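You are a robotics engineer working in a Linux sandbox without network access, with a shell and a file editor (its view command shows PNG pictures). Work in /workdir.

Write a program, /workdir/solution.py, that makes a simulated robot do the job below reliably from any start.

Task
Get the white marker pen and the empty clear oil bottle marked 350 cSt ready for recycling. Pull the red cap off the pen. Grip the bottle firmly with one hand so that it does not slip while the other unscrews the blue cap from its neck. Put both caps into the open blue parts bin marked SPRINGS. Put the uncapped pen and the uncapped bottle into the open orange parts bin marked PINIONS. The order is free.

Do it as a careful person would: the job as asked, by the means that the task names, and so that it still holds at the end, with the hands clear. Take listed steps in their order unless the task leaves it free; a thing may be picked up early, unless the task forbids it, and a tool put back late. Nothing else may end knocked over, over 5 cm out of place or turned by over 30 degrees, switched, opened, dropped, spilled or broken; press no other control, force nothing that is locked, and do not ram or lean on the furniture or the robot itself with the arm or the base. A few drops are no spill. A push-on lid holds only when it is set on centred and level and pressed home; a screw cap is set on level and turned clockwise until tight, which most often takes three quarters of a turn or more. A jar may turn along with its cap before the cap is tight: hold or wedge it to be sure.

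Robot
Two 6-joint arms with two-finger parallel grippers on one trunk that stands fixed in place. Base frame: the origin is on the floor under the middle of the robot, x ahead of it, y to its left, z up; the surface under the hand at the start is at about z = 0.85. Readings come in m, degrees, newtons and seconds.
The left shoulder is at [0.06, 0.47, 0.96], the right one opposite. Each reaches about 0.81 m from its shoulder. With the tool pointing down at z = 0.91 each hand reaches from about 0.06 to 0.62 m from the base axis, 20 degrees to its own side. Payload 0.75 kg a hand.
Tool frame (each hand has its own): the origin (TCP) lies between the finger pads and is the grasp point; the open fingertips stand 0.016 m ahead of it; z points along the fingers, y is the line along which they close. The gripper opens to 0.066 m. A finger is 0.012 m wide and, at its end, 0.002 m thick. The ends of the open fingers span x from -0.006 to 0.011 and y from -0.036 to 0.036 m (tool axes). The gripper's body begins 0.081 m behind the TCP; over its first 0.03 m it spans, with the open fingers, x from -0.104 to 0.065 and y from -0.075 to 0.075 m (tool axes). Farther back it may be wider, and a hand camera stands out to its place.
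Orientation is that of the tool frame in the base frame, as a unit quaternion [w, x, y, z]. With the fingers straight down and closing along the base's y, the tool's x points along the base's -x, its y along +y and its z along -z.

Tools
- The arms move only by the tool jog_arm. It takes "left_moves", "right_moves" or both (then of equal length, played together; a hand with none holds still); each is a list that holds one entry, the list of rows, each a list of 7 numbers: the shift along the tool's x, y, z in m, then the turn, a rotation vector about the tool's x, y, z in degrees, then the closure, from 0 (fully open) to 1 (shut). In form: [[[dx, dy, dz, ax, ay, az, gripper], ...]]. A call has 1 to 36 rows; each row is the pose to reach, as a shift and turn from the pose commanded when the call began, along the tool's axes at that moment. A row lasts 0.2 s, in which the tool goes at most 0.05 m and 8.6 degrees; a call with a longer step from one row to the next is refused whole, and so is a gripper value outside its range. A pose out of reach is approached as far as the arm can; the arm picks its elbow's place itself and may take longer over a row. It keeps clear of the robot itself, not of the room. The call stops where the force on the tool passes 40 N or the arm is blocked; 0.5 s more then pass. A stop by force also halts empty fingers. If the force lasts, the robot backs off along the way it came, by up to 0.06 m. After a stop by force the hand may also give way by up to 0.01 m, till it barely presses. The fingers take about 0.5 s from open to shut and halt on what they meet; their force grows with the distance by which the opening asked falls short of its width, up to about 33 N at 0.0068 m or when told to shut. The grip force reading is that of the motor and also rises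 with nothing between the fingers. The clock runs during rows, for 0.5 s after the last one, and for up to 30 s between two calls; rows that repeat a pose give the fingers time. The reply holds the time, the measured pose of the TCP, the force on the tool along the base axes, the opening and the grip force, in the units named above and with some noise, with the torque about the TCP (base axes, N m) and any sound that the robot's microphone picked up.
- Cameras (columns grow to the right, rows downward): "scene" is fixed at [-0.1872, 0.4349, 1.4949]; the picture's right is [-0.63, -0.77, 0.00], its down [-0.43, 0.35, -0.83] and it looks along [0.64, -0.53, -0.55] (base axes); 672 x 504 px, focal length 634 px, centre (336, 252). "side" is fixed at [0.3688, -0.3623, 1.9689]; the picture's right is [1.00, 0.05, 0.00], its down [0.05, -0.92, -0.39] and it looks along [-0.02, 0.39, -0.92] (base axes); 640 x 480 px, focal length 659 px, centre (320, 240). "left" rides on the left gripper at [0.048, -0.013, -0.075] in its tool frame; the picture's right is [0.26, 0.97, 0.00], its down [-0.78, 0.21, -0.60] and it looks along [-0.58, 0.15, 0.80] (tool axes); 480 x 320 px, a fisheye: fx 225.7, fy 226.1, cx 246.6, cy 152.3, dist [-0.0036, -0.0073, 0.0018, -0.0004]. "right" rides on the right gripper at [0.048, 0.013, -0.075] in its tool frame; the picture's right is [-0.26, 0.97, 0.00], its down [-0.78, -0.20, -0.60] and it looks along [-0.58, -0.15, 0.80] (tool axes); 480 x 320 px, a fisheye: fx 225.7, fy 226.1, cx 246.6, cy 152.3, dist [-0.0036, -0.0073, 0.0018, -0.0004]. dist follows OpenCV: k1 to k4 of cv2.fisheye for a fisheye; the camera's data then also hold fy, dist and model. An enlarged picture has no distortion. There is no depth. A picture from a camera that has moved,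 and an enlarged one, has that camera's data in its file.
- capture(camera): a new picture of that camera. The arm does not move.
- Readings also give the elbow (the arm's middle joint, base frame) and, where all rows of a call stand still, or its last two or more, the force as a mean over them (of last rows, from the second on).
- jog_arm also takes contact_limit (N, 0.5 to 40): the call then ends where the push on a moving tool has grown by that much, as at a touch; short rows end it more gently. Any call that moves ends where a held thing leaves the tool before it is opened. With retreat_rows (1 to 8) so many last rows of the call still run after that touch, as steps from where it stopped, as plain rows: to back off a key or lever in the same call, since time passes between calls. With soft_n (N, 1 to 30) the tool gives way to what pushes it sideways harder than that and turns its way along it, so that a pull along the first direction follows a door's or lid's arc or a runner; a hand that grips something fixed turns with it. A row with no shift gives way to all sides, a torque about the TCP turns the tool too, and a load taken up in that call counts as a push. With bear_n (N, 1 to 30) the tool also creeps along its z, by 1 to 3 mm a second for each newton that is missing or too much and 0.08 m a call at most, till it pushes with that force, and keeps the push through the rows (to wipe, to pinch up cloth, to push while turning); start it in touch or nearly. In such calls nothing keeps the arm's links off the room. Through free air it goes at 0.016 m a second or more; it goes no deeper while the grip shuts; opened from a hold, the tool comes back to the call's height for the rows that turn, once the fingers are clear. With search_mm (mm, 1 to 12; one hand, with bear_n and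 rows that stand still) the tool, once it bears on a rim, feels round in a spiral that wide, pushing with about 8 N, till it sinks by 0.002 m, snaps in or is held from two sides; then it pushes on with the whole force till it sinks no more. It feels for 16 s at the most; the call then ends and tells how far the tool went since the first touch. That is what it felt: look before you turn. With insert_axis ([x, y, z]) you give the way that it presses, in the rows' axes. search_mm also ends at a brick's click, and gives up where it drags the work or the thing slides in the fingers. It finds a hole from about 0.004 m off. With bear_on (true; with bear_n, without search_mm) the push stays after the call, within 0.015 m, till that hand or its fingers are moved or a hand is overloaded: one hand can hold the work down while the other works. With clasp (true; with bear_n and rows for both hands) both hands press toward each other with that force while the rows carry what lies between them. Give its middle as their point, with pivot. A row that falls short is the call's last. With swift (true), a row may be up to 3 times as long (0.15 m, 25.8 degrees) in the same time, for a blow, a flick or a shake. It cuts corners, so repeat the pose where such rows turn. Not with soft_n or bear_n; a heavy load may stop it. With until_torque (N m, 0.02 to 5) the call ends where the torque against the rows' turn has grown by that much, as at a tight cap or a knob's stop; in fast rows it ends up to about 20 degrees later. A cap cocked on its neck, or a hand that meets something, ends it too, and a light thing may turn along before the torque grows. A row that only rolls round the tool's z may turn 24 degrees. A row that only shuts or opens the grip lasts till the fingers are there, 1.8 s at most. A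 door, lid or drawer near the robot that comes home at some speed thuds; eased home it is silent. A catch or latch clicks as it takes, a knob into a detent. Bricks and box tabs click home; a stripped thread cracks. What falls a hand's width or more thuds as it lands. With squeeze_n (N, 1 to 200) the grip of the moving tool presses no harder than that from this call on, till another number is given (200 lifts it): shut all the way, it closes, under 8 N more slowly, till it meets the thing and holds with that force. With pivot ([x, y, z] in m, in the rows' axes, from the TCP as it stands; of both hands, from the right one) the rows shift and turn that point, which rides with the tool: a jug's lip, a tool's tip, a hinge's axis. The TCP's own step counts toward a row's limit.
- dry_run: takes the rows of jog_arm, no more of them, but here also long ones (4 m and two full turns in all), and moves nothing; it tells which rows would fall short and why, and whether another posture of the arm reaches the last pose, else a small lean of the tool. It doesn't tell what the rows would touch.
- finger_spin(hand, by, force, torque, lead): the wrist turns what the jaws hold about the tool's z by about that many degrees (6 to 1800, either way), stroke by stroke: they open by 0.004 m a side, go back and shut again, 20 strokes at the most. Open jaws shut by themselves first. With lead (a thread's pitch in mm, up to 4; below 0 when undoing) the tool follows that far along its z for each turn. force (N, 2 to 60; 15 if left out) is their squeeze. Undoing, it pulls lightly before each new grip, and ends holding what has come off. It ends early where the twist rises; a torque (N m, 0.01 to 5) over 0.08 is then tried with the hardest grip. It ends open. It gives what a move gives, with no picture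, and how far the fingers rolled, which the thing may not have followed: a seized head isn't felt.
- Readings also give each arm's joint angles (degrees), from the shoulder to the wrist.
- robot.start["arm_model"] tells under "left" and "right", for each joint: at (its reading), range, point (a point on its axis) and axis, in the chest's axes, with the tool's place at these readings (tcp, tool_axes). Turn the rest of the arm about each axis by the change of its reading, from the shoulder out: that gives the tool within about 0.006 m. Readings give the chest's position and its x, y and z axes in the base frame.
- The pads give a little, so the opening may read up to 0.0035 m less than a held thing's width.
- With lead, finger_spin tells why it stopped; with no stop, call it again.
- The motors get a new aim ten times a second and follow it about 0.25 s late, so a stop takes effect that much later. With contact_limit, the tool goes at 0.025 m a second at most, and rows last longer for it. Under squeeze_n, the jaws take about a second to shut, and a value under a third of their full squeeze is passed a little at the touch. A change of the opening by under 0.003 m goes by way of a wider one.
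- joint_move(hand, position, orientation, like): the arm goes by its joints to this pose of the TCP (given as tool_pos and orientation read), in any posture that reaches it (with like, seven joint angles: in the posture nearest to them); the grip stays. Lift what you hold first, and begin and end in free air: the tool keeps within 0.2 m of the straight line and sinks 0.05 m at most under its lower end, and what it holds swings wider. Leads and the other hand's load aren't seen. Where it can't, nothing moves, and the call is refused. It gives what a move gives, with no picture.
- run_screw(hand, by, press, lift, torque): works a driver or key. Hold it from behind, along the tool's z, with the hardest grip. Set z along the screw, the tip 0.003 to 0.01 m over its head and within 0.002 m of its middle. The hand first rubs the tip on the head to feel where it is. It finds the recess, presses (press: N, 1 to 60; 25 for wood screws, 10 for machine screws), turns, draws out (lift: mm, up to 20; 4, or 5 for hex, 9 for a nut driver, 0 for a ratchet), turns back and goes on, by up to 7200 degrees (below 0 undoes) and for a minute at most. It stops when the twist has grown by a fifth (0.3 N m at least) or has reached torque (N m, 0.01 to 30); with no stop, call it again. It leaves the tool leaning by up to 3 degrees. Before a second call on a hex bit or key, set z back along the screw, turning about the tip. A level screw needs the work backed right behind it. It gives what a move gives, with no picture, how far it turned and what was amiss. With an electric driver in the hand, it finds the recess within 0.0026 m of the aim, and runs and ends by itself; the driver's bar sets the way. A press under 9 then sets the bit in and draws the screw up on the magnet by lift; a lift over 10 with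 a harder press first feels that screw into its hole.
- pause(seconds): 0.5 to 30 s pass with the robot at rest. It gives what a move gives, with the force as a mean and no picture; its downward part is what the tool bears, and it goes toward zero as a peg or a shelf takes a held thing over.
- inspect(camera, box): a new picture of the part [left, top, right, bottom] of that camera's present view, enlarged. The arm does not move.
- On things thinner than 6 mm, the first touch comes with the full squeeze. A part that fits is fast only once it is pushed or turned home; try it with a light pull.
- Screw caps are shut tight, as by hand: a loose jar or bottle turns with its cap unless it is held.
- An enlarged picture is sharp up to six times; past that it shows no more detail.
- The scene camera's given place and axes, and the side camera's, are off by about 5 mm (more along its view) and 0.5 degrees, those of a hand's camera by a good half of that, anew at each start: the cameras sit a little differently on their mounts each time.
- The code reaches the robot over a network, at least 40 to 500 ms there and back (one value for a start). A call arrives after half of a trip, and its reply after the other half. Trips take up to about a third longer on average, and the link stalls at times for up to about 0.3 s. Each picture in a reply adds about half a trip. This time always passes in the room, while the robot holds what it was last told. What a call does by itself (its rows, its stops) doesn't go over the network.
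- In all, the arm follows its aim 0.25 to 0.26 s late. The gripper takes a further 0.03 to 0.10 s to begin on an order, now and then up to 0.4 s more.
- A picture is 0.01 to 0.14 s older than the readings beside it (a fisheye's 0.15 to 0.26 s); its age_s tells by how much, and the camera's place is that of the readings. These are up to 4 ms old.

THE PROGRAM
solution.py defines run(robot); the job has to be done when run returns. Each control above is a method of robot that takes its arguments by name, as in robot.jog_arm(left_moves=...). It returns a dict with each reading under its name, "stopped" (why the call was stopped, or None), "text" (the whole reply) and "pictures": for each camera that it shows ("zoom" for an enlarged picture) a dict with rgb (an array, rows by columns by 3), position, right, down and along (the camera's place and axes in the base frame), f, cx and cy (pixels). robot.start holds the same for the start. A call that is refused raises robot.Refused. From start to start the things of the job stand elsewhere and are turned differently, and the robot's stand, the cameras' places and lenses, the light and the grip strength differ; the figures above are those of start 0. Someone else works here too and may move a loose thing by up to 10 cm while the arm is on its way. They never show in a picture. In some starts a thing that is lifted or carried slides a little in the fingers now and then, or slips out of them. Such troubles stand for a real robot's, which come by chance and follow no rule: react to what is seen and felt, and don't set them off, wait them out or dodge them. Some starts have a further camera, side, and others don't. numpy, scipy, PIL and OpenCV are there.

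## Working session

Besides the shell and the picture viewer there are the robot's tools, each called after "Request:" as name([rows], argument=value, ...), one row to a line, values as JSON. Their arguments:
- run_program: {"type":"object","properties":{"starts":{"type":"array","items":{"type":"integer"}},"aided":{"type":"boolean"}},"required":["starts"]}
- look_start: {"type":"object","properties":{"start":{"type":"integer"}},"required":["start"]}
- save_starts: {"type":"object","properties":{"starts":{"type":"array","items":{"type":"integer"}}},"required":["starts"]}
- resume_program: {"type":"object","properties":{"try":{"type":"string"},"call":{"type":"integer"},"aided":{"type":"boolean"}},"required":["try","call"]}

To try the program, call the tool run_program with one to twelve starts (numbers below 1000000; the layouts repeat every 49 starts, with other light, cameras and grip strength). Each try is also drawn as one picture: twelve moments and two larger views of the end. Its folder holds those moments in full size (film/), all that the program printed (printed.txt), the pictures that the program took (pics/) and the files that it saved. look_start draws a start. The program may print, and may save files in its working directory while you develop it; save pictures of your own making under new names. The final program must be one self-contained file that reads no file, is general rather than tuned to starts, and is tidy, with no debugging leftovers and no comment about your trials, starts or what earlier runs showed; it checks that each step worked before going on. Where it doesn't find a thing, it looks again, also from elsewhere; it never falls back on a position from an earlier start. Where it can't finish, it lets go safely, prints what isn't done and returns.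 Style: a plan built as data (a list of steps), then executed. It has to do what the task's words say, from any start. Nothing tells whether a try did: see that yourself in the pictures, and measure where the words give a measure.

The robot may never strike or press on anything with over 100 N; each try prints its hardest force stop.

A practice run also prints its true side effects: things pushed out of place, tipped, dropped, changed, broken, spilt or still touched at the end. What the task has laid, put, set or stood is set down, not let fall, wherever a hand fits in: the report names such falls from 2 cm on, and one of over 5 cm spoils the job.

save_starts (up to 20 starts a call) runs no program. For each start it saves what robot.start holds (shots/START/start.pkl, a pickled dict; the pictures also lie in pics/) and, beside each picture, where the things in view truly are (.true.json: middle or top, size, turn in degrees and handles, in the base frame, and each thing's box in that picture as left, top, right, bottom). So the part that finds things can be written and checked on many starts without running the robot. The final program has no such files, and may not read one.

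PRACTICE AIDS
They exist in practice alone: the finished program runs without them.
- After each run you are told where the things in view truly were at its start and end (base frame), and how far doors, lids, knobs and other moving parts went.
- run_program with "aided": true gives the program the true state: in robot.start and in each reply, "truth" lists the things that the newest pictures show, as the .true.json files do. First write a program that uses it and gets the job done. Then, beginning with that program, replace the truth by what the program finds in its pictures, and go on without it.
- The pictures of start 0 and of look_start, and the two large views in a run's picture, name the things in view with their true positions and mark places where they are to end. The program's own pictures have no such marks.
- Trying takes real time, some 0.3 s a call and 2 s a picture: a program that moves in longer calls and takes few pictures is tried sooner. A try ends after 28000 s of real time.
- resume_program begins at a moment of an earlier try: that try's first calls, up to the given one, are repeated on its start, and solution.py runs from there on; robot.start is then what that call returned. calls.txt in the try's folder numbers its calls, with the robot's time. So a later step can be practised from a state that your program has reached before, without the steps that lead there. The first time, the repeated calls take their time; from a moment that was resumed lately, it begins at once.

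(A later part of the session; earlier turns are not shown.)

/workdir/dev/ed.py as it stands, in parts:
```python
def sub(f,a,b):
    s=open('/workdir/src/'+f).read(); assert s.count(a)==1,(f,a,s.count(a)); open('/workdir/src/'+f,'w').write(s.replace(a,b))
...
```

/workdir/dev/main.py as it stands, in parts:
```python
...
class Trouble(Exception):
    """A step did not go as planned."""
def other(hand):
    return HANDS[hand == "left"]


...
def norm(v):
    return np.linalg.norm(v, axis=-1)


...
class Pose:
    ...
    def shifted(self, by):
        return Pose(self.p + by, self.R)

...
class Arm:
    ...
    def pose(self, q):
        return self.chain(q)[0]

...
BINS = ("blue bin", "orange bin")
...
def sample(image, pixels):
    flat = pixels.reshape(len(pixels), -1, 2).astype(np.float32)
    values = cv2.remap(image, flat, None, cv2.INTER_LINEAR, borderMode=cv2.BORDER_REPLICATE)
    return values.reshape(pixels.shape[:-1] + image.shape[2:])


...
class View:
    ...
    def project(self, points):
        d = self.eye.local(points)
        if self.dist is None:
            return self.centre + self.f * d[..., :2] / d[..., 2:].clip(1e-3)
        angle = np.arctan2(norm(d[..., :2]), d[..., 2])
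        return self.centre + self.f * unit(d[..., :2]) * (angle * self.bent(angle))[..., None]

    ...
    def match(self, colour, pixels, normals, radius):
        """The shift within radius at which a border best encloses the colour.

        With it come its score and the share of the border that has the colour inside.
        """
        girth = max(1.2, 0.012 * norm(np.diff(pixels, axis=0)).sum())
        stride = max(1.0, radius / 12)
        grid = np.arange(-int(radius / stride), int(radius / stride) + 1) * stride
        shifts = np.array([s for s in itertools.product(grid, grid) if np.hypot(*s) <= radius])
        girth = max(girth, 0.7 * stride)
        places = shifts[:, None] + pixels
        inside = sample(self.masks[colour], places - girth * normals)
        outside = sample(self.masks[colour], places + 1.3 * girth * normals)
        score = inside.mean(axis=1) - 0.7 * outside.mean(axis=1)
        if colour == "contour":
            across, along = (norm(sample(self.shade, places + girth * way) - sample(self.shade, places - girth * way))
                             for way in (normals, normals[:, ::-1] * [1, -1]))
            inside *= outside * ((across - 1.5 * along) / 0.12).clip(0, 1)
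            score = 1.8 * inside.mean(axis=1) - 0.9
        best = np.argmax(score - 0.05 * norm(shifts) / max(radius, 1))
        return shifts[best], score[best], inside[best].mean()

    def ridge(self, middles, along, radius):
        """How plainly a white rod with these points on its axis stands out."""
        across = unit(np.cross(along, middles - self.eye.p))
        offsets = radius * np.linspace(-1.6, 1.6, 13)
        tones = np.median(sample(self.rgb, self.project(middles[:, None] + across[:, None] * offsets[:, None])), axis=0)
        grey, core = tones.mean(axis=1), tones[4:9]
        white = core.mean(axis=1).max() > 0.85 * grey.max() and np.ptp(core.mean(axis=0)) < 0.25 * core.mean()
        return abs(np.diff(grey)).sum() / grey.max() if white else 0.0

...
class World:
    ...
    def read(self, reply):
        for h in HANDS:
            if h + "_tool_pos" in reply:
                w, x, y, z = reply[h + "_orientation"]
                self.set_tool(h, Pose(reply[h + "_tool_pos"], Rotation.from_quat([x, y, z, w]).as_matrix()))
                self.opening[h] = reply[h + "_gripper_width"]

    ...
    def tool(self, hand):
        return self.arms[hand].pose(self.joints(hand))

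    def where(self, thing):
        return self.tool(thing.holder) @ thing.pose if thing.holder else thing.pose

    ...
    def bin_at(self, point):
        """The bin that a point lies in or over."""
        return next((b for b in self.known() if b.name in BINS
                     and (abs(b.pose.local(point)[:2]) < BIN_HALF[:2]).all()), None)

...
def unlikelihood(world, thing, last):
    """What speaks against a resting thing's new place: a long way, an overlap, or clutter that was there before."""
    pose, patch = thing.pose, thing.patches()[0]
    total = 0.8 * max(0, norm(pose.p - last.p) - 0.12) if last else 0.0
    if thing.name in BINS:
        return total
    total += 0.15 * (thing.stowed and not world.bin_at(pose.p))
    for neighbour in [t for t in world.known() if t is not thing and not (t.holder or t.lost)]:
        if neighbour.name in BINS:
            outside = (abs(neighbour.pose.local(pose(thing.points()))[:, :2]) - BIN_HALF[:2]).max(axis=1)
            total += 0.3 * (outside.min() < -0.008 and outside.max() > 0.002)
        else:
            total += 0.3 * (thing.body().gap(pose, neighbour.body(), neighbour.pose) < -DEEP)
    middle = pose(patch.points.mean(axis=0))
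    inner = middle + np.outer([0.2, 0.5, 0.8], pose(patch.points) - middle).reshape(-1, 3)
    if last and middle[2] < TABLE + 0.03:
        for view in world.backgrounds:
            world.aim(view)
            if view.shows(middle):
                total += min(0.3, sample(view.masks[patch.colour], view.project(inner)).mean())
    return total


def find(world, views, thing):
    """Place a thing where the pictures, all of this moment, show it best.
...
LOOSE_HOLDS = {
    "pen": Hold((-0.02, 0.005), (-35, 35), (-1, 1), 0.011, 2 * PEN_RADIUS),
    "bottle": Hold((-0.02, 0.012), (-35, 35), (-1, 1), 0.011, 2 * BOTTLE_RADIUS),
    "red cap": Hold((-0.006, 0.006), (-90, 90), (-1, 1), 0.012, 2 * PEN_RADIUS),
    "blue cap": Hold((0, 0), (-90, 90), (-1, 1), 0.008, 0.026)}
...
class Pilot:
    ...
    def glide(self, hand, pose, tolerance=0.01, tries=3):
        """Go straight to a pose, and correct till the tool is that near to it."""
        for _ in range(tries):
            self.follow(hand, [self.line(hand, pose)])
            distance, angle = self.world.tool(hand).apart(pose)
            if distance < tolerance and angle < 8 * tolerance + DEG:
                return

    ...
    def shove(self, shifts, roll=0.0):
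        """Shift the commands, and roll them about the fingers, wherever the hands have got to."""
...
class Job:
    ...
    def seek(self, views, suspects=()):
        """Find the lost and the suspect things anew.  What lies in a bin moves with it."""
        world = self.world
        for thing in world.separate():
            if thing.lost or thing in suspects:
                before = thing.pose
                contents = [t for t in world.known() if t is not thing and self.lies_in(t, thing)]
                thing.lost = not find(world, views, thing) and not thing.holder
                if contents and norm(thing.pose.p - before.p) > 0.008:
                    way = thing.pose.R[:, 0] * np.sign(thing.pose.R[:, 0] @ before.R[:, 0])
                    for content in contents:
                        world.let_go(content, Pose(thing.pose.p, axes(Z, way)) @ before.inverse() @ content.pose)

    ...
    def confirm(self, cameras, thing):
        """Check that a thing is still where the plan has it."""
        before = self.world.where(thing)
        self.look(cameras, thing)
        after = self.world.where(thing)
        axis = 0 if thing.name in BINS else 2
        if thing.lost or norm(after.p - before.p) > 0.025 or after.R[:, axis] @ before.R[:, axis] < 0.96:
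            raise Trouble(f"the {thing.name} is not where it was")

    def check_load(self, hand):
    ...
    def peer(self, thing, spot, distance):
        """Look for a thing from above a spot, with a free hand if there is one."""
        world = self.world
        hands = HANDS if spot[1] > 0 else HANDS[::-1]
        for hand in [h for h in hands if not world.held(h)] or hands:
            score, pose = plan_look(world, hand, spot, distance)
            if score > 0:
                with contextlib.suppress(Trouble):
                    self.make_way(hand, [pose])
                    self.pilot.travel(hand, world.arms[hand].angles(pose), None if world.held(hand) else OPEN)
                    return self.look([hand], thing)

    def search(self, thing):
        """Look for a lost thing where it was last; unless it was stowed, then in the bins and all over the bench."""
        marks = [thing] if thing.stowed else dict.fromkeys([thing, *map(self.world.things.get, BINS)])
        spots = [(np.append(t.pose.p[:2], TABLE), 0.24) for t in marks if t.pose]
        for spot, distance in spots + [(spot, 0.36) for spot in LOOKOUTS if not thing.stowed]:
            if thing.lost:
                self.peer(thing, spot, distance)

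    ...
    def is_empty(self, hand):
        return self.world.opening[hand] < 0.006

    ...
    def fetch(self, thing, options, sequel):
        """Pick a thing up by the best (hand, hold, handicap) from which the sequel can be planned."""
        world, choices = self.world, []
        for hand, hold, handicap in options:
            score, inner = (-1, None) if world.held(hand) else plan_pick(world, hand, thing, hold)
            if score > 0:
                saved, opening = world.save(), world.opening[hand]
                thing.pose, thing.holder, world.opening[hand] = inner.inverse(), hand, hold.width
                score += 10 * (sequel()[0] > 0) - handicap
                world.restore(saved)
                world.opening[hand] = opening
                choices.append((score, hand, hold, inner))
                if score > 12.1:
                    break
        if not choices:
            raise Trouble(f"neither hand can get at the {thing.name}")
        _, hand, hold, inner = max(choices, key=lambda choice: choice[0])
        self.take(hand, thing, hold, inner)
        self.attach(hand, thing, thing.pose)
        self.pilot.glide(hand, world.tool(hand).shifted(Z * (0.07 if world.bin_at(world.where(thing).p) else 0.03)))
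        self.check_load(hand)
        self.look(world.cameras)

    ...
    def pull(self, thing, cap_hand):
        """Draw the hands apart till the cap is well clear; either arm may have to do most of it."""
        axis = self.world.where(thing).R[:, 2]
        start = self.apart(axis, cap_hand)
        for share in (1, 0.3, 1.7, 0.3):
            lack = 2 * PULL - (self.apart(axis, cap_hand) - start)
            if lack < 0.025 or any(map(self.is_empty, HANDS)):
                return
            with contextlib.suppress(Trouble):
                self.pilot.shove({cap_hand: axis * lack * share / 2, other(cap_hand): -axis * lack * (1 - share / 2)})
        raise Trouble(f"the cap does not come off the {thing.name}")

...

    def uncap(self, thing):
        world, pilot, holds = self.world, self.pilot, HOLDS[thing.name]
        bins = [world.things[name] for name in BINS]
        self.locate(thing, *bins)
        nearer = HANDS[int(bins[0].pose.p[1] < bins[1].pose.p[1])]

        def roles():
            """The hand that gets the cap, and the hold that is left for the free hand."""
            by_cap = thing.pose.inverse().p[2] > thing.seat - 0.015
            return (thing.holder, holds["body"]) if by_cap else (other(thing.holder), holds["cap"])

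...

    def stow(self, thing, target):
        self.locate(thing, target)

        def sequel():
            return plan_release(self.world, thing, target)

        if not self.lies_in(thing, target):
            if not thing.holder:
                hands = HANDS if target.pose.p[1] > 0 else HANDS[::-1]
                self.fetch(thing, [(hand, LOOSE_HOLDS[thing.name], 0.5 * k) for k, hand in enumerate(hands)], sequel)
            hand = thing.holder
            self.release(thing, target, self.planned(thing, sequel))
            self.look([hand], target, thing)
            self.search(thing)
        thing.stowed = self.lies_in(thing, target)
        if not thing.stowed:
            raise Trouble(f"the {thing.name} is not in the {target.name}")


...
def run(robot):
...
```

```bash
cd /workdir && cat src/e_plan.py; cat dev/ed.py; cat dev/full.py; cat dev/harness.py
```

```text
# ---------------------------------------------------------------- planning

STANDOFF = 0.06
PULL = 0.04
RELEASE = 0.009
SHORT_FALL, LONGEST_FALL = 0.015, 0.038
STROKE = 170 * DEG
PARK = np.array([-20, -10, 90, 0, 90, 0]) * DEG
RANDOM = np.random.default_rng(0)


class Room:
    """What one hand, with its load, has to keep clear of."""

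    def __init__(self, world, hand, opening=None, alone=False, but=None):
        self.hand, self.arm, self.back = hand, world.arms[hand], world.back
        self.body = hand_body(hand, round(1000 * (opening or world.opening[hand])))
        self.load = world.held(hand)
        self.things, self.contents = [], []
        self.allowance = 0.007 if self.load and self.load.seat else 0.0  # Long things may touch what is in a bin.
        self.outposts = [t.pose.p[:2] for t in world.known() if not t.holder and t.pose.p[0] > world.back - 0.02]
        for t in world.known():
            if t not in (self.load, but) and not (alone and t.holder):
                binned = not t.holder and t.name not in BINS and world.bin_at(t.pose.p)
                (self.contents if binned else self.things).append((t.body(), world.where(t)))
        self.limbs = [] if alone else Room.limbs_of(world, other(hand), world.joints(other(hand)))

    @staticmethod
    def limbs_of(world, hand, q):
        arm = world.arms[hand]
        return ([(hand_body(hand, round(1000 * world.opening[hand])), arm.pose(q))]
                + [(LINK_BODY, pose) for _, pose in link_solids(arm, q)])

    def height(self, points):
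        """Clearance of the bench, which is taken to rise behind its bare front and the things."""
        behind = points[:, 0] - self.back
        for spot in self.outposts:
            behind = np.minimum(behind, norm(points[:, :2] - spot) - 0.06)
        return (points[:, 2] - TABLE - (1.2 * behind).clip(0, 0.25)).min()

    def movers(self, q):
        tool = self.arm.pose(q)
        load = [(self.load.body(), tool @ self.load.pose)] if self.load else []
        return [(self.body, tool), (LINK_BODY, link_solids(self.arm, q)[1][1])] + load

    @staticmethod
    def between(movers, obstacles, gap=ROOMY):
        for (body, pose), obstacle in itertools.product(movers, obstacles):
            if gap > -DEEP:
                gap = body.gap(pose, *obstacle, gap)
        return gap

    def gap_to(self, q):
        return self.between(self.movers(q), self.limbs)

    def gap(self, q, low=False):
        """The least clearance in a posture.  With low, fingertips and load may reach the bench."""
        movers = self.movers(q)
        clouds = [pose(body.points) for body, pose in movers]
        if low:
            clouds = [clouds[0][self.body.points[:, 2] < -0.02]]
        gap = self.between(movers, self.things + self.limbs, min(ROOMY, self.height(np.vstack(clouds))))
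        return min(gap, self.allowance + 2 * self.between(movers, self.contents, ROOMY))

    def rate(self, poses, wanted, least=0.002, low=True):
        """Below 0 if the poses can't be taken in turn, else up to 1.5 for clearance and slack."""
        qs = [self.arm.angles(pose) for pose in poses]
        slack = min(self.arm.slack(q) for q in qs)
        if slack < 0 or abs(np.diff(qs, axis=0)).max() > 100 * DEG:
            return -3 + min(slack, 0)
        gap = ROOMY
        for q in qs:
            gap = min(gap, self.gap(q, low))
            if gap < least:
                return max(-3, 40 * (gap - least) - 0.5)
        return np.sqrt(np.clip(gap / wanted, 0, 1)) + 0.5 * np.sqrt(min(slack / (15 * DEG), 1))


def optimise(score, ranges, tries=250):
    """The best (score, result) of a function, by random search and refinement."""
    low, high = np.array(ranges, float).T
    pool = [(*score(*x), x) for x in RANDOM.uniform(low, high, (tries, len(low)))]
    for width, keep in ((0.15, 8), (0.1, 6), (0.07, 4), (0.04, 3), (0.02, 2)):
        pool = sorted(pool, key=lambda entry: -entry[0])[:keep]
        near = np.repeat([entry[2] for entry in pool], 64 // keep, axis=0)
        near = (near + width * (high - low) * RANDOM.normal(size=near.shape)).clip(low, high)
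        pool += [(*score(*x), x) for x in near]
    return max(pool, key=lambda entry: entry[0])[:2]


# A way to hold a round thing: ranges of the place along its axis, of the fingers' slant toward
# that axis (degrees) and of the side (above 0: the hand's wide back faces the cap), and how far
# the fingertips reach past the axis.
Hold = namedtuple("Hold", "along slant side depth width")
HOLDS = {
    "pen": {"cap": Hold((0.052, 0.06), (-48, -2), (-1, 1), 0.012, 2 * PEN_RADIUS),
            "body": Hold((-0.022, -0.004), (0, 38), (-1, 1), 0.011, 2 * PEN_RADIUS)},
    "bottle": {"body": Hold((0.012, 0.014), (-6, -4.5), (1, 1), 0.011, 2 * BOTTLE_RADIUS),
               "cap": Hold((0.05, 0.05), (-90, -90), (1, 1), 0.008, 0.026)}}
LOOSE_HOLDS = {
    "pen": Hold((-0.02, 0.005), (-35, 35), (-1, 1), 0.011, 2 * PEN_RADIUS),
    "bottle": Hold((-0.02, 0.012), (-35, 35), (-1, 1), 0.011, 2 * BOTTLE_RADIUS),
    "red cap": Hold((-0.006, 0.006), (-90, 90), (-1, 1), 0.012, 2 * PEN_RADIUS),
    "blue cap": Hold((0, 0), (-90, 90), (-1, 1), 0.008, 0.026)}


def grip(hold, along, slant, side, around):
    """The tool's pose in the thing's frame."""
    inward = heading(around)
    z = np.cos(slant * DEG) * inward + np.sin(slant * DEG) * Z
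    y = np.copysign(1, side) * np.cross(Z, inward)
    return Pose(Z * along - z * (TIP - hold.depth), axes(z, np.cross(y, z)))


def backed(pose, distance):
    return pose @ Pose(-Z * distance)


def fingertips(opening):
    return box((-0.0012, 0.0085), (-opening / 2 - 0.002, opening / 2 + 0.002), [TIP])


def lying(tool):
    """Axes that lay a thing along x with the tool, given in the thing's frame, above it."""
    return np.column_stack([Z, -Y, X]) @ axes(Z, -tool.R[:, 2] + 1e-6 * X).T


def swung(yaw, pitch, lean):
    return turn(Z * yaw) @ turn(Y * pitch * DEG) @ turn(X * lean * DEG)


def opening_for(hold):
    return min(OPEN, hold.width + (0.016 if hold.width < 0.02 else 0.026))


def settled(world, thing, tool, opening):
    """A grasp in the base frame, drawn back as far as its fingertips need to clear the bench."""
    lack = world.floor(world.where(thing).p) + 0.001 - tool(fingertips(opening))[:, 2].min()
    return backed(tool, max(0, lack) / max(-tool.R[2, 2], 0.2))


def hovering(room, tool, thing):
    """A pose over the given one with the whole hand higher than a thing, if it isn't so already."""
    rise = thing.pose(thing.points())[:, 2].max() + 0.015 - tool(room.body.points)[:, 2].min()
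    above = tool.shifted(Z * rise)
    return above if rise > 0.02 and room.rate([above, tool], 0.02, -DEEP) > 0 else None


def plan_pick(world, hand, thing, hold):
    """Score and grip with which a hand lifts a resting thing."""
    opening, pose = opening_for(hold), world.where(thing)
    room = Room(world, hand, opening, alone=True, but=thing)

    def score(along, slant, side, around):
        inner = grip(hold, along, slant, side, around)
        tool = settled(world, thing, pose @ inner, opening)
        depth = hold.depth - norm(tool.p - pose(inner.p))
        if depth < 0.003 or tool.R[2, 2] > 0:
            return -4 + tool.R[2, 2] * -0.5, inner
        rating = room.rate([tool, backed(tool, STANDOFF), tool.shifted(Z * 0.03)], 0.02)
        return rating + (rating > 0) * 150 * min(depth, 0.008), inner

    return optimise(score, [hold.along, hold.slant, hold.side, (-np.pi, np.pi)], 400)


def plan_meeting(world, thing, cap_hand, hold):
    """Score, the holder's pose, and the grip with which the free hand takes the other part."""
    first, second = thing.holder, other(thing.holder)
    screwed, held = thing.name == "bottle", thing.pose.inverse()
    rooms = {first: Room(world, first, alone=True),
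             second: Room(world, second, opening_for(hold), alone=True)}
    axial = abs(hold.slant[0]) == 90
    base = np.arctan2(held.R[1, 2], held.R[0, 2])

    def score(x, y, z, yaw, pitch, lean, along, slant, side, around):
        inner = grip(hold, along, slant, side, base + around)
        pose = Pose([x, y, z], swung(yaw, pitch, lean) @ lying(held if abs(held.R[2, 2]) < 0.9 else inner))
        tools = {first: [pose @ held], second: [backed(pose @ inner, STANDOFF), pose @ inner]}
        if screwed:
            tools[cap_hand] += [tools[cap_hand][-1] @ Pose(R=turn(-Z * STROKE * k / 4)) for k in range(1, 5)]
        for h in HANDS:
            tools[h].append(tools[h][-1].shifted(pose.R[:, 2] * (PULL if h == cap_hand else -PULL)))
        qs = [(world.arms[h], world.arms[h].angles(p)) for h in HANDS for p in tools[h]]
        slack = min(arm.slack(q) for arm, q in qs)
        if slack < 0:
            return -4 + slack, None
        apart = min(rooms[first].body.gap(a, rooms[second].body, b, 0.03)
                    for a, b in itertools.product(tools[first][:-1], tools[second][:-1]))
        if apart < 0.004:
            return -3.5 + 5 * apart, None
        rating = min(rooms[h].rate(tools[h], 0.03, 0.008, low=False) for h in HANDS)
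        bend = min(min(q[2] for _, q in qs) / (75 * DEG), 1)
        bonus = np.sqrt(apart / 0.03) + bend - 2 * (z - TABLE) - 2 * abs(x - (world.front + world.back) / 2)
        return rating + (rating > 0) * max(bonus, 0), (tools[first][0], inner)

    across = -np.pi / 2 if cap_hand == "right" else np.pi / 2
    turns = (-np.pi, np.pi) if axial or abs(held.R[2, 2]) > 0.9 else (-1.2, 1.2)
    return optimise(score, [(world.front + 0.05, world.back - 0.06), (-0.2, 0.2), (TABLE + 0.04, TABLE + 0.2),
                            (across - 0.8, across + 0.8), (-70, -20) if screwed else (-20, 20), (-45, 45),
                            hold.along, hold.slant, hold.side, turns], 500)


def plan_release(world, thing, target):
    """Score and pose at which the holder lets go of a thing: in a bin, or with none on the bench.

    In a bin the pose is given in the bin's frame.
    """
    hand, held, points = thing.holder, thing.pose.inverse(), thing.points()
    opening, long = world.opening[hand] + RELEASE, thing.seat > 0
    room = Room(world, hand, opening, alone=True)
    if abs(held.R[2, 2]) > 0.75 and not long:
        level = axes(-np.sign(held.R[2, 2]) * Z).T
    elif thing.name == "bottle" and not target:
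        level = np.eye(3)
    else:
        level = lying(held)
    if target:
        base, ranges = target.pose, [(-0.035, 0.035), (-0.012, 0.012) if long else (-0.05, 0.05)]
    else:
        base, ranges = Pose(), [(world.front + 0.04, world.back - 0.04), (-0.3, 0.3)]

    def liking(pose):
        """The pen goes along a side of its bin to leave room; the bench's middle suits both hands."""
        if not target:
            return -2 * abs(pose.p[1])
        return 25 * min(abs(pose.p[0]), 0.028) - abs(pose.R[0, 2]) if thing.name == "pen" else 0

    def score(x, y, lift, yaw, pitch, lean):
        if target and long:
            yaw = np.copysign(np.pi / 2, yaw) + 0.2 * (abs(yaw) - np.pi / 2)
        pose = base @ Pose([x, y, 0], swung(yaw, pitch, lean) @ level)
        lowest = min(pose(points)[:, 2].min(), (pose @ held)(fingertips(opening))[:, 2].min())
        pose = pose.shifted(Z * (world.floor(pose.p) + lift - lowest))
        fall = pose.p[2] - world.floor(pose.p) + (points @ level[2]).min()
        if fall > LONGEST_FALL or world.bin_at(pose.p) is not target:
            return -4 - fall, None
        tool = pose @ held
        rating = room.rate([tool, tool.shifted(Z * 0.025), tool.shifted(Z * STANDOFF)], 0.012 if target else 0.03)
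        inner = base.inverse() @ pose
        gentle = 1 - 25 * fall - 200 * max(fall - SHORT_FALL, 0)
        return rating + (rating > 0) * max(gentle + liking(inner) + 6, 0), inner

    tall = np.ptp(points @ level[2]) > 0.05
    pitch, lean = (1, 1) if tall else (8, 35) if long else (30, 35)
    lifts = (0.001, 0.002) if tall else (0.002, 0.024)
    return optimise(score, [*ranges, lifts, (-np.pi, np.pi), (-pitch, pitch), (-lean, lean)], 500)


def plan_look(world, hand, spot, distance):
    """Score and pose from which a hand's camera looks steeply down at a spot, past its fingers."""
    room = Room(world, hand, None if world.held(hand) else OPEN, alone=True)

    def score(yaw, pitch, lean):
        R = swung(yaw, pitch, lean) @ turn(X * np.pi)
        tool = Pose(spot - distance * R[:, 2], R @ turn(-X * 15 * DEG)) @ world.mounts[hand].inverse()
        rating = room.rate([tool, tool], ROOMY, 0.03, low=False)
        return rating - (rating > 0) * 6 * R[2, 2], tool

    return optimise(score, [(-np.pi, np.pi), (-40, 40), (-40, 40)], 150)


def sweep(arm, a, b, straight):
    """Postures in small steps from a to b; with straight, the fingers keep to a line."""
    start, end = arm.pose(a).p, arm.pose(b).p
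    shares = np.linspace(0, 1, int(max(norm(b - a) / (7 * DEG), norm(end - start) / 0.015)) + 2)[1:]
    qs = [a + t * (b - a) for t in shares]
    if straight:
        qs = [arm.angles(Pose(start + t * (end - start), arm.pose(q).R)) for t, q in zip(shares, qs)]
    return qs


def plan_route(room, start, goal):
    """Legs, each a list of postures, that lead clear of everything from start to goal."""
    arm = room.arm
    ends = [(q, room.gap(q)) for q in (start, goal)]
    slack = min(0, arm.slack(start), arm.slack(goal)) - 3 * DEG

    def leg(a, b, margin):
        for straight in (True, False):
            qs = sweep(arm, a, b, straight)
            if min(map(arm.slack, qs)) > slack and abs(np.diff([a] + qs, axis=0)).max() < 20 * DEG:
                needs = [min([margin] + [gap - 0.002 + 0.05 * norm(q - end) for end, gap in ends]) for q in qs]
                order = RANDOM.permutation(len(qs))
                return qs if all(room.gap(qs[k]) >= needs[k] for k in order) else None
        return None

    def raised(q, angle):
        return [q - np.array([0, angle, 0, 0, 0, 0]) * DEG] if angle else []

    lifts = sorted(itertools.product((0, 7, 14, 24), repeat=2), key=sum)
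    for margin in (0.03, 0.015):
        detours = [raised(start, a) + raised(goal, b) for a, b in lifts]
        detours += [raised(start, RANDOM.choice((0, 10)))
                    + raised((start + goal) / 2 + RANDOM.normal(size=6) * [0.3, 0.2, 0.3, 0.5, 0.4, 0.7], 15)
                    + raised(goal, RANDOM.choice((0, 10))) for _ in range(60)]
        for vias in detours:
            stops = [start] + vias + [goal]
            legs = list(itertools.takewhile(bool, (leg(a, b, margin) for a, b in zip(stops, stops[1:]))))
            if len(legs) == len(vias) + 1:
                return legs
    return None
def sub(f,a,b):
    s=open('/workdir/src/'+f).read(); assert s.count(a)==1,(f,a,s.count(a)); open('/workdir/src/'+f,'w').write(s.replace(a,b))
def between(f,a,b,new):
    s=open('/workdir/src/'+f).read(); assert s.count(a)==1,(f,a,s.count(a)); i=s.index(a); j=s.index(b,i) if b else len(s); open('/workdir/src/'+f,'w').write(s[:i]+new+s[j:])
import os
for k in ('OMP_NUM_THREADS','OPENBLAS_NUM_THREADS'): os.environ[k]='1'
import sys; sys.path.insert(0,'/workdir/dev')
import harness
def run(robot): harness.play(robot,harness.main.run)
"""Practice wrapper: logs every call, compares the estimate with the truth when aided."""
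import sys,pickle,time,traceback,os
sys.path.insert(0,'/workdir/dev')
import numpy as np,cv2
import main
from main import *
from tools import overlay,truth_poses
NAMES={'marker pen':'pen','marker cap':'red cap','damper oil bottle':'bottle','oil bottle cap':'blue cap'}
def mm(v,d=0): return (np.asarray(v)*1000).round(d) if d else (np.asarray(v)*1000).round().astype(int)
class Spy:
    def __init__(s,robot):
        s.robot=robot; s.start=robot.start; s.Refused=robot.Refused; s.n=0; s.log=[]; s.events=[]; s.f=open('log.txt','w'); s.job=None; s.truth=robot.start.get('truth'); s.t0=time.time(); s.rest={}; s.wall={}
    faults=()
    def inject(s,name,k,st):
        """Practice faults: kind:thing:where (a function in the stack)[:nth]"""
        same=lambda r:r
        if name!='jog_arm' or not s.job: return k,same
        w=s.job.world; path='>'.join(st)
        for f in s.faults:
            kind,n,where,*rest=f; t=w.things.get(n)
            if not t or kind=='blind' or where not in path or s.step_thing() not in (n,*([] if kind!='move' else [{'blue bin':'red cap','orange bin':'pen'}.get(n)])): continue
            if kind in('move','blind'): continue
            if kind=='loose':
                if len(k)<2: continue
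                s.faults.remove(f); s.say('## INJECT',f); h=other(t.holder) if rest[0]=='cap' else t.holder; m=h+'_moves'
                s.robot.jog_arm(**{m:[[[0]*6+[max(0,1-(w.opening[h]+.012)/OPEN)]]*3]}); k=dict(k); k[m]=[[r[:6]+[max(0,1-(w.opening[h]+.012)/OPEN)] for r in k[m][0]]]
                if len(rest)>1: k[m][0][-1]=k[m][0][-1]
                def after(r):
                    w.read(r); r=s.robot.jog_arm(**{m:[[[0]*6+[1]]*3]}); return r
                return k,after
            if kind in('drop','slide') and not(t.holder and t.holder+'_moves' in k): continue
            if rest and int(rest[0])>0: f[3]=int(rest[0])-1; continue
            s.faults.remove(f); s.say('## INJECT',f); rng=np.random.default_rng()
            if kind=='drop':
                h=t.holder+'_moves'; rows=k[h][0]; k={h:[rows[:len(rows)//2+1]]}
                def after(r):
                    r=s.robot.jog_arm(**{h:[[[0]*6+[max(0,1-(w.opening[t.holder]+.008)/OPEN)]]*3+[[0]*6+[1]]]}); r['stopped']='the held thing left the tool'; return r
                return k,after
            if kind=='slide': t.pose=Pose(R=turn(Y*rng.choice([-1,1])*rng.uniform(8,20)*DEG))@t.pose@Pose(Z*rng.choice([-1,1])*rng.uniform(.004,.012 if t.seat else .005))
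            return k,same
        return k,same
    def step_thing(s):
        import inspect
        for f in inspect.stack(0):
            if f.function in('uncap','stow') and 'main.py' in f.filename: return f.frame.f_locals['thing'].name
    def say(s,*a): print(*a,file=s.f,flush=True)
    def __getattr__(s,name):
        def call(**k):
            st=[f.name for f in traceback.extract_stack() if 'main.py' in f.filename and f.name not in('call','capture','jog','follow','run','<lambda>','work')]
            t1=time.time(); k,after=s.inject(name,k,st)
            try: r=getattr(s.robot,name)(**k)
            except s.Refused as e: s.say('REFUSED',name,e); raise
            r=after(r); s.wall[name]=s.wall.get(name,0)+time.time()-t1; s.n+=1; s.truth=r.get('truth',s.truth); o=f"{s.n} {'>'.join(st)}"
            if name in('capture','inspect'): o+=' '+k['camera']
            elif name!='jog_arm': o+=' '+name
            for h in HANDS:
                if h+'_moves' in k or k.get('hand')==h:
                    o+=f" {h[0].upper()}{len(k.get(h+'_moves',[[]])[0])} p{mm(r[h+'_tool_pos'])} F{np.round(r[h+'_ft_force']).astype(int)} w{r[h+'_gripper_width']*1000:.1f}"
            if r.get('stopped'): o+=' STOP '+str(r['stopped'])[:120]
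            if r.get('heard'): o+=' HEARD '+str(r['heard'])
            s.say(o,f"t{r.get('clock',0):.0f}" if 'clock' in r else '')
            for t in r.get('truth') or []:
                n=NAMES.get(t['name']) or (t['name']=='parts bin' and 'bin')
                if not n or not s.job: continue
                if n=='bin':
                    c=np.array(t['centre']); old=s.rest.setdefault('bins',[])
                    if all(norm(c-o)>.003 for o in old): old.append(c); s.say('   TRUE bin at',mm(c),t.get('yaw'))
                elif not s.job.world.things[n].holder and s.job.world.things[n].pose is not None:
                    if norm(s.rest.get(n,np.zeros(3))-t['centre'])>.004: s.rest[n]=np.array(t['centre']); s.say('   TRUE',n,'at',mm(t['centre']),t.get('yaw'),t.get('tilt'))
            s.log.append((name,k,{a:b for a,b in r.items() if a!='pictures'},st)); s.events.append(('read',s.log[-1][2]))
            return r
        return call
def snap(w): return dict(errors={k:e.copy() for k,e in w.errors.items()},P=w.P.copy(),q=dict(w.q),opening=dict(w.opening),fb=(w.front,w.back),things={n:(t.pose and (t.pose.p,t.pose.R),t.holder,bool(t.cap),t.lost+2*t.stowed) for n,t in w.things.items()})
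def install(spy):
    vi=View.__init__
    def init(v,c,p): vi(v,c,p); v.picture=p
    View.__init__=init
    observe=World.observe; glide=Pilot.glide; jog=Pilot.jog; spy.lag=[]; ji=Job.__init__; fi=main.find
    def jinit(j,r): spy.job=j; ji(j,r)
    def err(w,ts):
        o=''
        for t in spy.truth or []:
            n=NAMES.get(t['name'])
            if n and w.things[n].pose is not None and (w.things[n] in ts or w.things[n].holder): o+=f" err {n}{mm(w.where(w.things[n]).p-t['centre'])}"
        return o
    def obs(w,v,things=None):
        if things: return observe(w,v,things)
        t0={h:w.tool(h).p for h in HANDS}; p0={t:t.pose.p for t in w.known()}
        spy.events.append(('see',spy.n,v.camera,v.picture,snap(w)))
        seen,miss=observe(w,v,things)
        o='   seen '+','.join(f"{t.name}{mm(t.pose.p-p0[t]) if norm(t.pose.p-p0[t])>.002 else ''}" for t in seen)+(' MISSING '+','.join(t.name for t in miss) if miss else '')
        if v.camera in HANDS and norm(w.tool(v.camera).p-t0[v.camera])>.002: o+=f" tool{mm(w.tool(v.camera).p-t0[v.camera])}"
        spy.say(o+err(w,seen)); os.makedirs('ov',exist_ok=True); cv2.imwrite(f'ov/{spy.n:03d}_{v.camera}.jpg',overlay(w,v,1.5))
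        return seen,miss
    def fnd(w,views,t):
        b=next((f for f in spy.faults if f[:2]==['blind',t.name] and int(f[2])>0),None)
        if b: b[2]=int(b[2])-1; spy.say('   BLIND',t.name); return False
        p=t.pose; t0=time.time(); r=fi(w,views,t)
        spy.say(f'   FIND {t.name} {r} {time.time()-t0:.0f}s',(f'at {mm(t.pose.p)} z{t.pose.R[:,2].round(1)} ev {evidence(w,views,t):.2f}' if t.pose else ''),(f'moved {mm(t.pose.p-p.p)}' if p else ''),err(w,[t])); return r
    def gl(p,hand,pose,*a,**k):
        glide(p,hand,pose,*a,**k); t=p.world.tool(hand); d=norm(t.p-pose.p)
        if d>.002: spy.say(f"   off {mm(t.p-pose.p)} {t.apart(pose)[1]/DEG:.1f}deg")
    def jg(p,rows,**k):
        b={h:(p.aims[h].copy(),p.world.q[h].copy()) for h in rows}; jog(p,rows,**k)
        for h in rows: spy.lag.append((spy.n,h,*b[h],np.array(rows[h]),p.world.q[h].copy(),__import__('copy').deepcopy(vars(p.lags[h])),p.world.held(h) and p.world.held(h).name))
    def planner(name):
        f=getattr(main,name)
        def g(*a):
            t0=time.time(); r=f(*a); spy.say(f'   PLAN {name[5:]}',*[getattr(x,'name',x) for x in a if isinstance(x,(str,Thing))],f'{r[0]:.2f} {time.time()-t0:.0f}s'); return r
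        setattr(main,name,g)
    for n in ('plan_pick','plan_meeting','plan_release'): planner(n)
    def shifted(w,n,where):
        f=next((f for f in spy.faults if f[:3]==['move',n,where]),None)
        if not f: return
        spy.faults.remove(f); t=w.things[n]; rng=np.random.default_rng()
        for _ in range(200):
            d=heading(rng.uniform(0,7))*rng.uniform(.05,.1); p=t.pose.shifted(d); inside=[u for u in w.known() if u is not t and spy.job.lies_in(u,t)]
            if w.front+.05<p.p[0]<w.back-.04 and all(t.body().gap(p,u.body(),w.where(u))>.025 for u in w.known() if u is not t and u not in inside): break
        spy.say('## INJECT',f,'really at',mm(t.pose.p),'believed',mm(p.p))
        for u in [t]+inside: u.pose=u.pose.shifted(d)
    def wrap(name):
        f=getattr(Job,name)
        def g(j,thing,*a):
            for n in j.world.things:
                if any(x[:2]==['move',n] and x[2]==name and (n==thing.name or n in BINS and name=='planned' and not thing.cap and (n=='blue bin')==('cap' in thing.name)) and (len(x)<4 or x[3]==thing.name) for x in spy.faults): shifted(j.world,n,name)
            return f(j,thing,*a)
        setattr(Job,name,g)
    wrap('fetch'); wrap('planned')
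    World.observe=obs; Pilot.glide=gl; Pilot.jog=jg; Job.__init__=jinit; main.find=fnd
def play(robot,body):
    spy=Spy(robot); install(spy)
    import glob
    for f in sorted(glob.glob('/workdir/dev/queue/*.txt')):
        try: os.rename(f,f+'.taken')
        except OSError: continue
        spec=open(f+'.taken').read().strip(); os.remove(f+'.taken'); spy.say('## SCENARIO',spec); spy.faults=[x.split(':') for x in spec.split(',')]
        if 'noside' in spec: spy.start=dict(robot.start,pictures={c:p for c,p in robot.start['pictures'].items() if c!='side'})
        for x in list(spy.faults):
            if len(x)<3: spy.faults.remove(x)
            if x[0]=='bycap': HOLDS['bottle']=dict(reversed(HOLDS['bottle'].items()))
            if x[0]=='bybody': HOLDS['pen']=dict(reversed(HOLDS['pen'].items()))
        break
    import builtins
    main.print=lambda *a:(spy.say('##',*a),builtins.print(*a))
    try: body(spy)
    except Exception: spy.say(traceback.format_exc()); print(traceback.format_exc()[-400:])
    finally:
        spy.say(f'END real {time.time()-spy.t0:.0f}s cpu {time.process_time():.0f}',{k:round(v) for k,v in spy.wall.items()},spy.job and {h:(l.friction/DEG).round(2).tolist() for h,l in spy.job.pilot.lags.items()})
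        pickle.dump((spy.log,spy.lag),open('log.pkl','wb')); pickle.dump((spy.start,spy.events),open('events.pkl','wb'))
def unsnap(w,d):
    w.errors={k:e.copy() for k,e in d['errors'].items()}; w.P=d['P'].copy(); w.q=dict(d['q']); w.opening=dict(d['opening']); w.front,w.back=d['fb']
    caps={'pen':'red cap','bottle':'blue cap'}
    for n,(p,h,c,l) in d['things'].items():
        t=w.things[n]; t.pose=p and Pose(*p); t.holder=h; t.cap=w.things[caps[n]] if c else None; t.lost=bool(l%2); t.stowed=l>1
def offline(run,call):
    """World and view at a picture of an earlier try."""
    import glob
    start,ev=pickle.load(open(glob.glob(f'/workdir/runs/{run}*/events.pkl')[0],'rb')); w=World(start)
    e=[e for e in ev if e[0]=='see' and e[1]<=call][-1]; unsnap(w,e[4]); return w,w.view(e[2],e[3])
def resumed(spy,run,call):
    start,ev=pickle.load(open(f'/workdir/runs/{run}/events.pkl','rb')); log,lag=pickle.load(open(f'/workdir/runs/{run}/log.pkl','rb'))
    job=Job.__new__(Job); spy.job=job; job.world=w=World(start); job.pilot=Pilot(spy,w)
    e=[e for e in ev if e[0]=='see' and e[1]<=call][-1]; unsnap(w,e[4]); w.observe(w.view(e[2],e[3])); w.read(spy.start); spy.n=call
    for h in HANDS:
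        l=[l for l in lag if l[1]==h and l[0]<=call]
        if l: job.pilot.aims[h]=l[-1][4][-1].copy(); isinstance(l[-1][6],dict) and vars(job.pilot.lags[h]).update(l[-1][6])
        g=[k[h+'_moves'][0][-1][6] for n,k,r,st in log[:call] if h+'_moves' in k]
        if g: job.pilot.closure[h]=g[-1]
    return job

def survey(run,call):
    """World before the finds after a call, with the views of that look."""
    import glob
    start,ev=pickle.load(open(glob.glob(f'/workdir/runs/{run}*/events.pkl')[0],'rb')); w=World(start)
    see=[e for e in ev if e[0]=='see']; first=[e for e in see if e[1]>0][0]; unsnap(w,first[4]); w.survey_bench([View(c,p) for c,p in start['pictures'].items()])
    es=[]
    for e in see[::-1]:
        if e[1]==call-len(es) and e[2] not in [x[2] for x in es]: es.insert(0,e)
    unsnap(w,es[0][4]); views=[]
    for e in es: views.append(w.view(e[2],e[3])); w.observe(views[-1])
    return w,views
```

```bash
cd /workdir/dev && cat > /tmp/e1.py <<'EOF'
import sys; sys.path.insert(0,'/workdir/dev')
from ed import *
sub('g_job.py','''                thing.lost = not find(world, views, thing) and not thing.holder
''','''                thing.lost = not find(world, views, thing) and not thing.holder
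                thing.stowed = thing.stowed and (thing.lost or bool(world.bin_at(thing.pose.p)))
''')
sub('g_job.py','''        axis = 0 if thing.name in BINS else 2
        if thing.lost or''','''        axis = 0 if thing.name in BINS else 2
        if thing.holder and self.is_empty(thing.holder):
            raise Trouble(f"the {thing.name} has slipped out of the {thing.holder} hand")
        if thing.lost or''')
sub('b_vision.py','''            across, along = (norm(sample(self.shade, places + girth * way) - sample(self.shade, places - girth * way))
                             for way in (normals, normals[:, ::-1] * [1, -1]))
''','''            across, along = (norm(sample(self.shade, places + step) - sample(self.shade, places - step))
                             for step in (girth * normals, girth * normals[:, ::-1] * [1, -1]))
''')
sub('b_vision.py','''        tones = np.median(sample(self.rgb, self.project(middles[:, None] + across[:, None] * offsets[:, None])), axis=0)
''','''        pixels = self.project(middles[:, None] + across[:, None] * offsets[:, None])
        tones = np.median(sample(self.rgb, pixels), axis=0)
''')
sub('d_find.py','''"""What speaks against a resting thing's new place: a long way, an overlap, or clutter that was there before."""''','''"""What speaks against a resting thing's new place: a long way, an overlap, or clutter there."""''')
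sub('g_job.py','''"""Look for a lost thing where it was last; unless it was stowed, then in the bins and all over the bench."""''','''"""Look for a lost thing where it was last and, unless it was stowed, in the bins and on the bench."""''')
sub('g_job.py','''        self.pilot.glide(hand, world.tool(hand).shifted(Z * (0.07 if world.bin_at(world.where(thing).p) else 0.03)))
''','''        lift = 0.07 if world.bin_at(world.where(thing).p) else 0.03
        self.pilot.glide(hand, world.tool(hand).shifted(Z * lift))
''')
sub('g_job.py','''            with contextlib.suppress(Trouble):
                self.pilot.shove({cap_hand: axis * lack * share / 2, other(cap_hand): -axis * lack * (1 - share / 2)})
''','''            with contextlib.suppress(Trouble):
                self.pilot.shove({cap_hand: axis * lack * share, other(cap_hand): -axis * lack * (1 - share)})
''')
sub('g_job.py','for share in (1, 0.3, 1.7, 0.3):','for share in (0.5, 0.15, 0.85, 0.15):')
sub('g_job.py','''                self.fetch(thing, [(hand, LOOSE_HOLDS[thing.name], 0.5 * k) for k, hand in enumerate(hands)], sequel)
''','''                hold = LOOSE_HOLDS[thing.name]
                self.fetch(thing, [(hand, hold, 0.5 * k) for k, hand in enumerate(hands)], sequel)
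''')
sub('g_job.py','''    def uncap(self, thing):
''','''    def uncap(self, thing):
        """Lift a thing, take its other part with the other hand, and pull or unscrew the cap off."""
''')
sub('g_job.py','''    def stow(self, thing, target):
''','''    def stow(self, thing, target):
        """Lay a thing in a bin, picking it up first if no hand has it, and see that it lies there."""
''')
sub('g_job.py','''def run(robot):
''','''def run(robot):
    """Work through the plan, look the result over, and take up again what is found undone."""
''')
EOF
python3 /tmp/e1.py && cd .. && cat > build.py <<'EOF'
import glob,sys
src='\n\n\n'.join(open(f).read().strip('\n') for f in sorted(glob.glob('/workdir/src/*.py')))+'\n'
open('/workdir/dev/main.py','w').write(src)
if len(sys.argv)>1 and sys.argv[1]=='final': open('/workdir/solution.py','w').write(src)
EOF
python3 build.py && awk 'length>115{print FILENAME": "FNR": "length}' dev/main.py; python3 -m pyflakes dev/main.py 2>&1 | head; grep -n -B3 -A2 '^# ---' dev/main.py | head -90; cat dev/t10.py; cat dev/summ.py
```

```text
python3.13: No module named pyflakes
30-    return HANDS[hand == "left"]
31-
32-
33:# ---------------------------------------------------------------- geometry
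34-
35-def norm(v):
--
172-        return limit if limit < -DEEP else other.distance(relative.local(self.points), limit)
173-
174-
175:# ------------------------------------------------------------------- robot
176-
177-JOINTS = [0, 1, 3, 4, 5, 6]
--
275-    return [(LINK, Pose(a, axes(b - a))) for a, b in ((shoulder, elbow), (elbow, wrist))]
276-
277-
278:# ------------------------------------------------------------------ things
279-
280-# A coloured piece of a thing.  A band is a label's stripe, seen on its near side only.
--
362-        red, blue)}
363-
364-
365:# ---------------------------------------------------------------- pictures
366-
367-HUES = {"red": (-18, 7), "orange": (7, 30), "blue": (192, 232)}
--
541-        return [(c, s[4]) for c, s in zip(centres[1:], stats[1:]) if s[4] >= 8]
542-
543-
544:# ---------------------------------------------------------------- estimate
545-
546-Match = namedtuple("Match", "shift score filled share colour")
--
850-        return support, surprise
851-
852-
853:# ----------------------------------------------------------------- finding
854-
855-BENCH_LOW, BENCH_HIGH = np.array([0.15, -0.55]), np.array([0.68, 0.6])
--
969-    return score > 0.07
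970-
971-
972:# ---------------------------------------------------------------- planning
973-
974-STANDOFF = 0.06
--
1272-    return None
1273-
1274-
1275:# ------------------------------------------------------------------ motion
1276-
1277-FRICTION = np.array([0.17, 0.8, 0.45, 0.17, 0.17, 0.18]) * DEG
--
1400-        self.jog({hand: [self.aims[hand]] * 3})
1401-
1402-
1403:# ----------------------------------------------------------------- the job
1404-
1405-LOOKOUTS = [np.array([0.42, y, TABLE]) for y in (0.14, -0.14, 0.42, -0.42)]
--
1827-            raise Trouble(f"the {thing.name} is not in the {target.name}")
1828-
1829-
1830:# ---------------------------------------------------------------- the plan
1831-
1832-Step = namedtuple("Step", "action names")
from tools import *
import main
ev=main.evidence; LOG=[]
def evid(w,views,t):
    e=ev(w,views,t); LOG.append((e,w.where(t))); return e
main.evidence=evid
side=sys.argv[1]=='1'
for i in map(int,sys.argv[2:]):
    s,T=shot(i)
    if not side: del s['pictures']['side']
    w=World(s); views=[w.view(c,p) for c,p in s['pictures'].items()]; o=f'{i:2d}'; t0=time.time()
    for v in views: w.observe(v)
    for n in ('orange bin','blue bin','bottle','pen'):
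        LOG.clear(); t=w.things[n]; ok=find(w,views,t)
        if n not in T: o+=f' | {n} notruth {ok}'; continue
        def good(p): return norm(p.p-T[n].p)<.035 and (abs(p.R[:,0]@T[n].R[:,0])>.98 if n in BINS else p.R[:,2]@T[n].R[:,2]>.98)
        g=max([e for e,p in LOG if good(p)],default=-9); b=max([e for e,p in LOG if not good(p)],default=-9)
        o+=f' | {n[:3]} '+((f'{1000*norm(t.pose.p-T[n].p):3.0f}' if good(t.pose) else 'BAD') if ok else 'NO ')+f' {g:5.2f} {b:5.2f}'
    for v in views:
        w.aim(v)
        for t in w.known():
            sc=w.search(v,t,w.screens(v,t))
            if sc[2]>.5 and sc[1]<.55: o+=f' LOW {v.camera} {t.name} {sc[1]:.2f}'
    print(o,f'{time.time()-t0:.0f}s',flush=True)
import sys,re
for f in sys.argv[1:]:
    for l in open(f):
        m=re.findall(r'\| (\w+) +(\S+) +(\S+) +(\S+)',l)
        if len(m)<4 or 'LOW' in l or any(e in('BAD','NO') or float(g)-float(b)<.1 or float(g)<.22 for n,e,g,b in m): print(l.rstrip())
    print()
```

```bash
cd /workdir/dev && export OMP_NUM_THREADS=1 && (python3 t10.py 1 $(seq 0 48) > /tmp/f1.txt 2>&1 &) ; timeout 560 python3 t10.py 0 $(seq 0 48) > /tmp/f0.txt 2>&1; sleep 5; wc -l /tmp/f0.txt /tmp/f1.txt; python3 summ.py /tmp/f0.txt /tmp/f1.txt
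```

```text
  49 /tmp/f0.txt
  35 /tmp/f1.txt
  84 total
21 | ora   9  0.45  0.45 | blu  12  0.44 -9.00 | bot   5  0.36  0.20 | pen  13  0.53  0.25 6s
24 | ora   4  0.42  0.17 | blu   8  0.44 -9.00 | bot   6  0.27  0.02 | pen  12  0.46  0.44 5s
32 | ora   5  0.44  0.36 | blu   2  0.44  0.03 | bot   5  0.38  0.12 | pen   6  0.49  0.29 6s
39 | ora  12  0.38  0.20 | blu   7  0.45  0.13 | bot   6  0.36 -0.00 | pen  14  0.45  0.36 4s
43 | ora  21  0.39  0.12 | blu  13  0.40  0.07 | bot  19  0.31  0.05 | pen  15  0.29  0.23 3s
48 | ora  13  0.44  0.41 | blu   6  0.45  0.07 | bot   5  0.36  0.10 | pen  12  0.49  0.27 5s

13 | ora  10  0.45  0.40 | blu   6  0.45 -0.01 | bot   9  0.42 -0.19 | pen   9  0.56  0.32 7s
20 | ora  16  0.42  0.09 | blu  20  0.43  0.13 | bot  16  0.37  0.21 | pen  19  0.38  0.30 5s
24 | ora   5  0.45  0.17 | blu   7  0.46  0.03 | bot   5  0.33  0.03 | pen   7  0.49  0.42 6s
```

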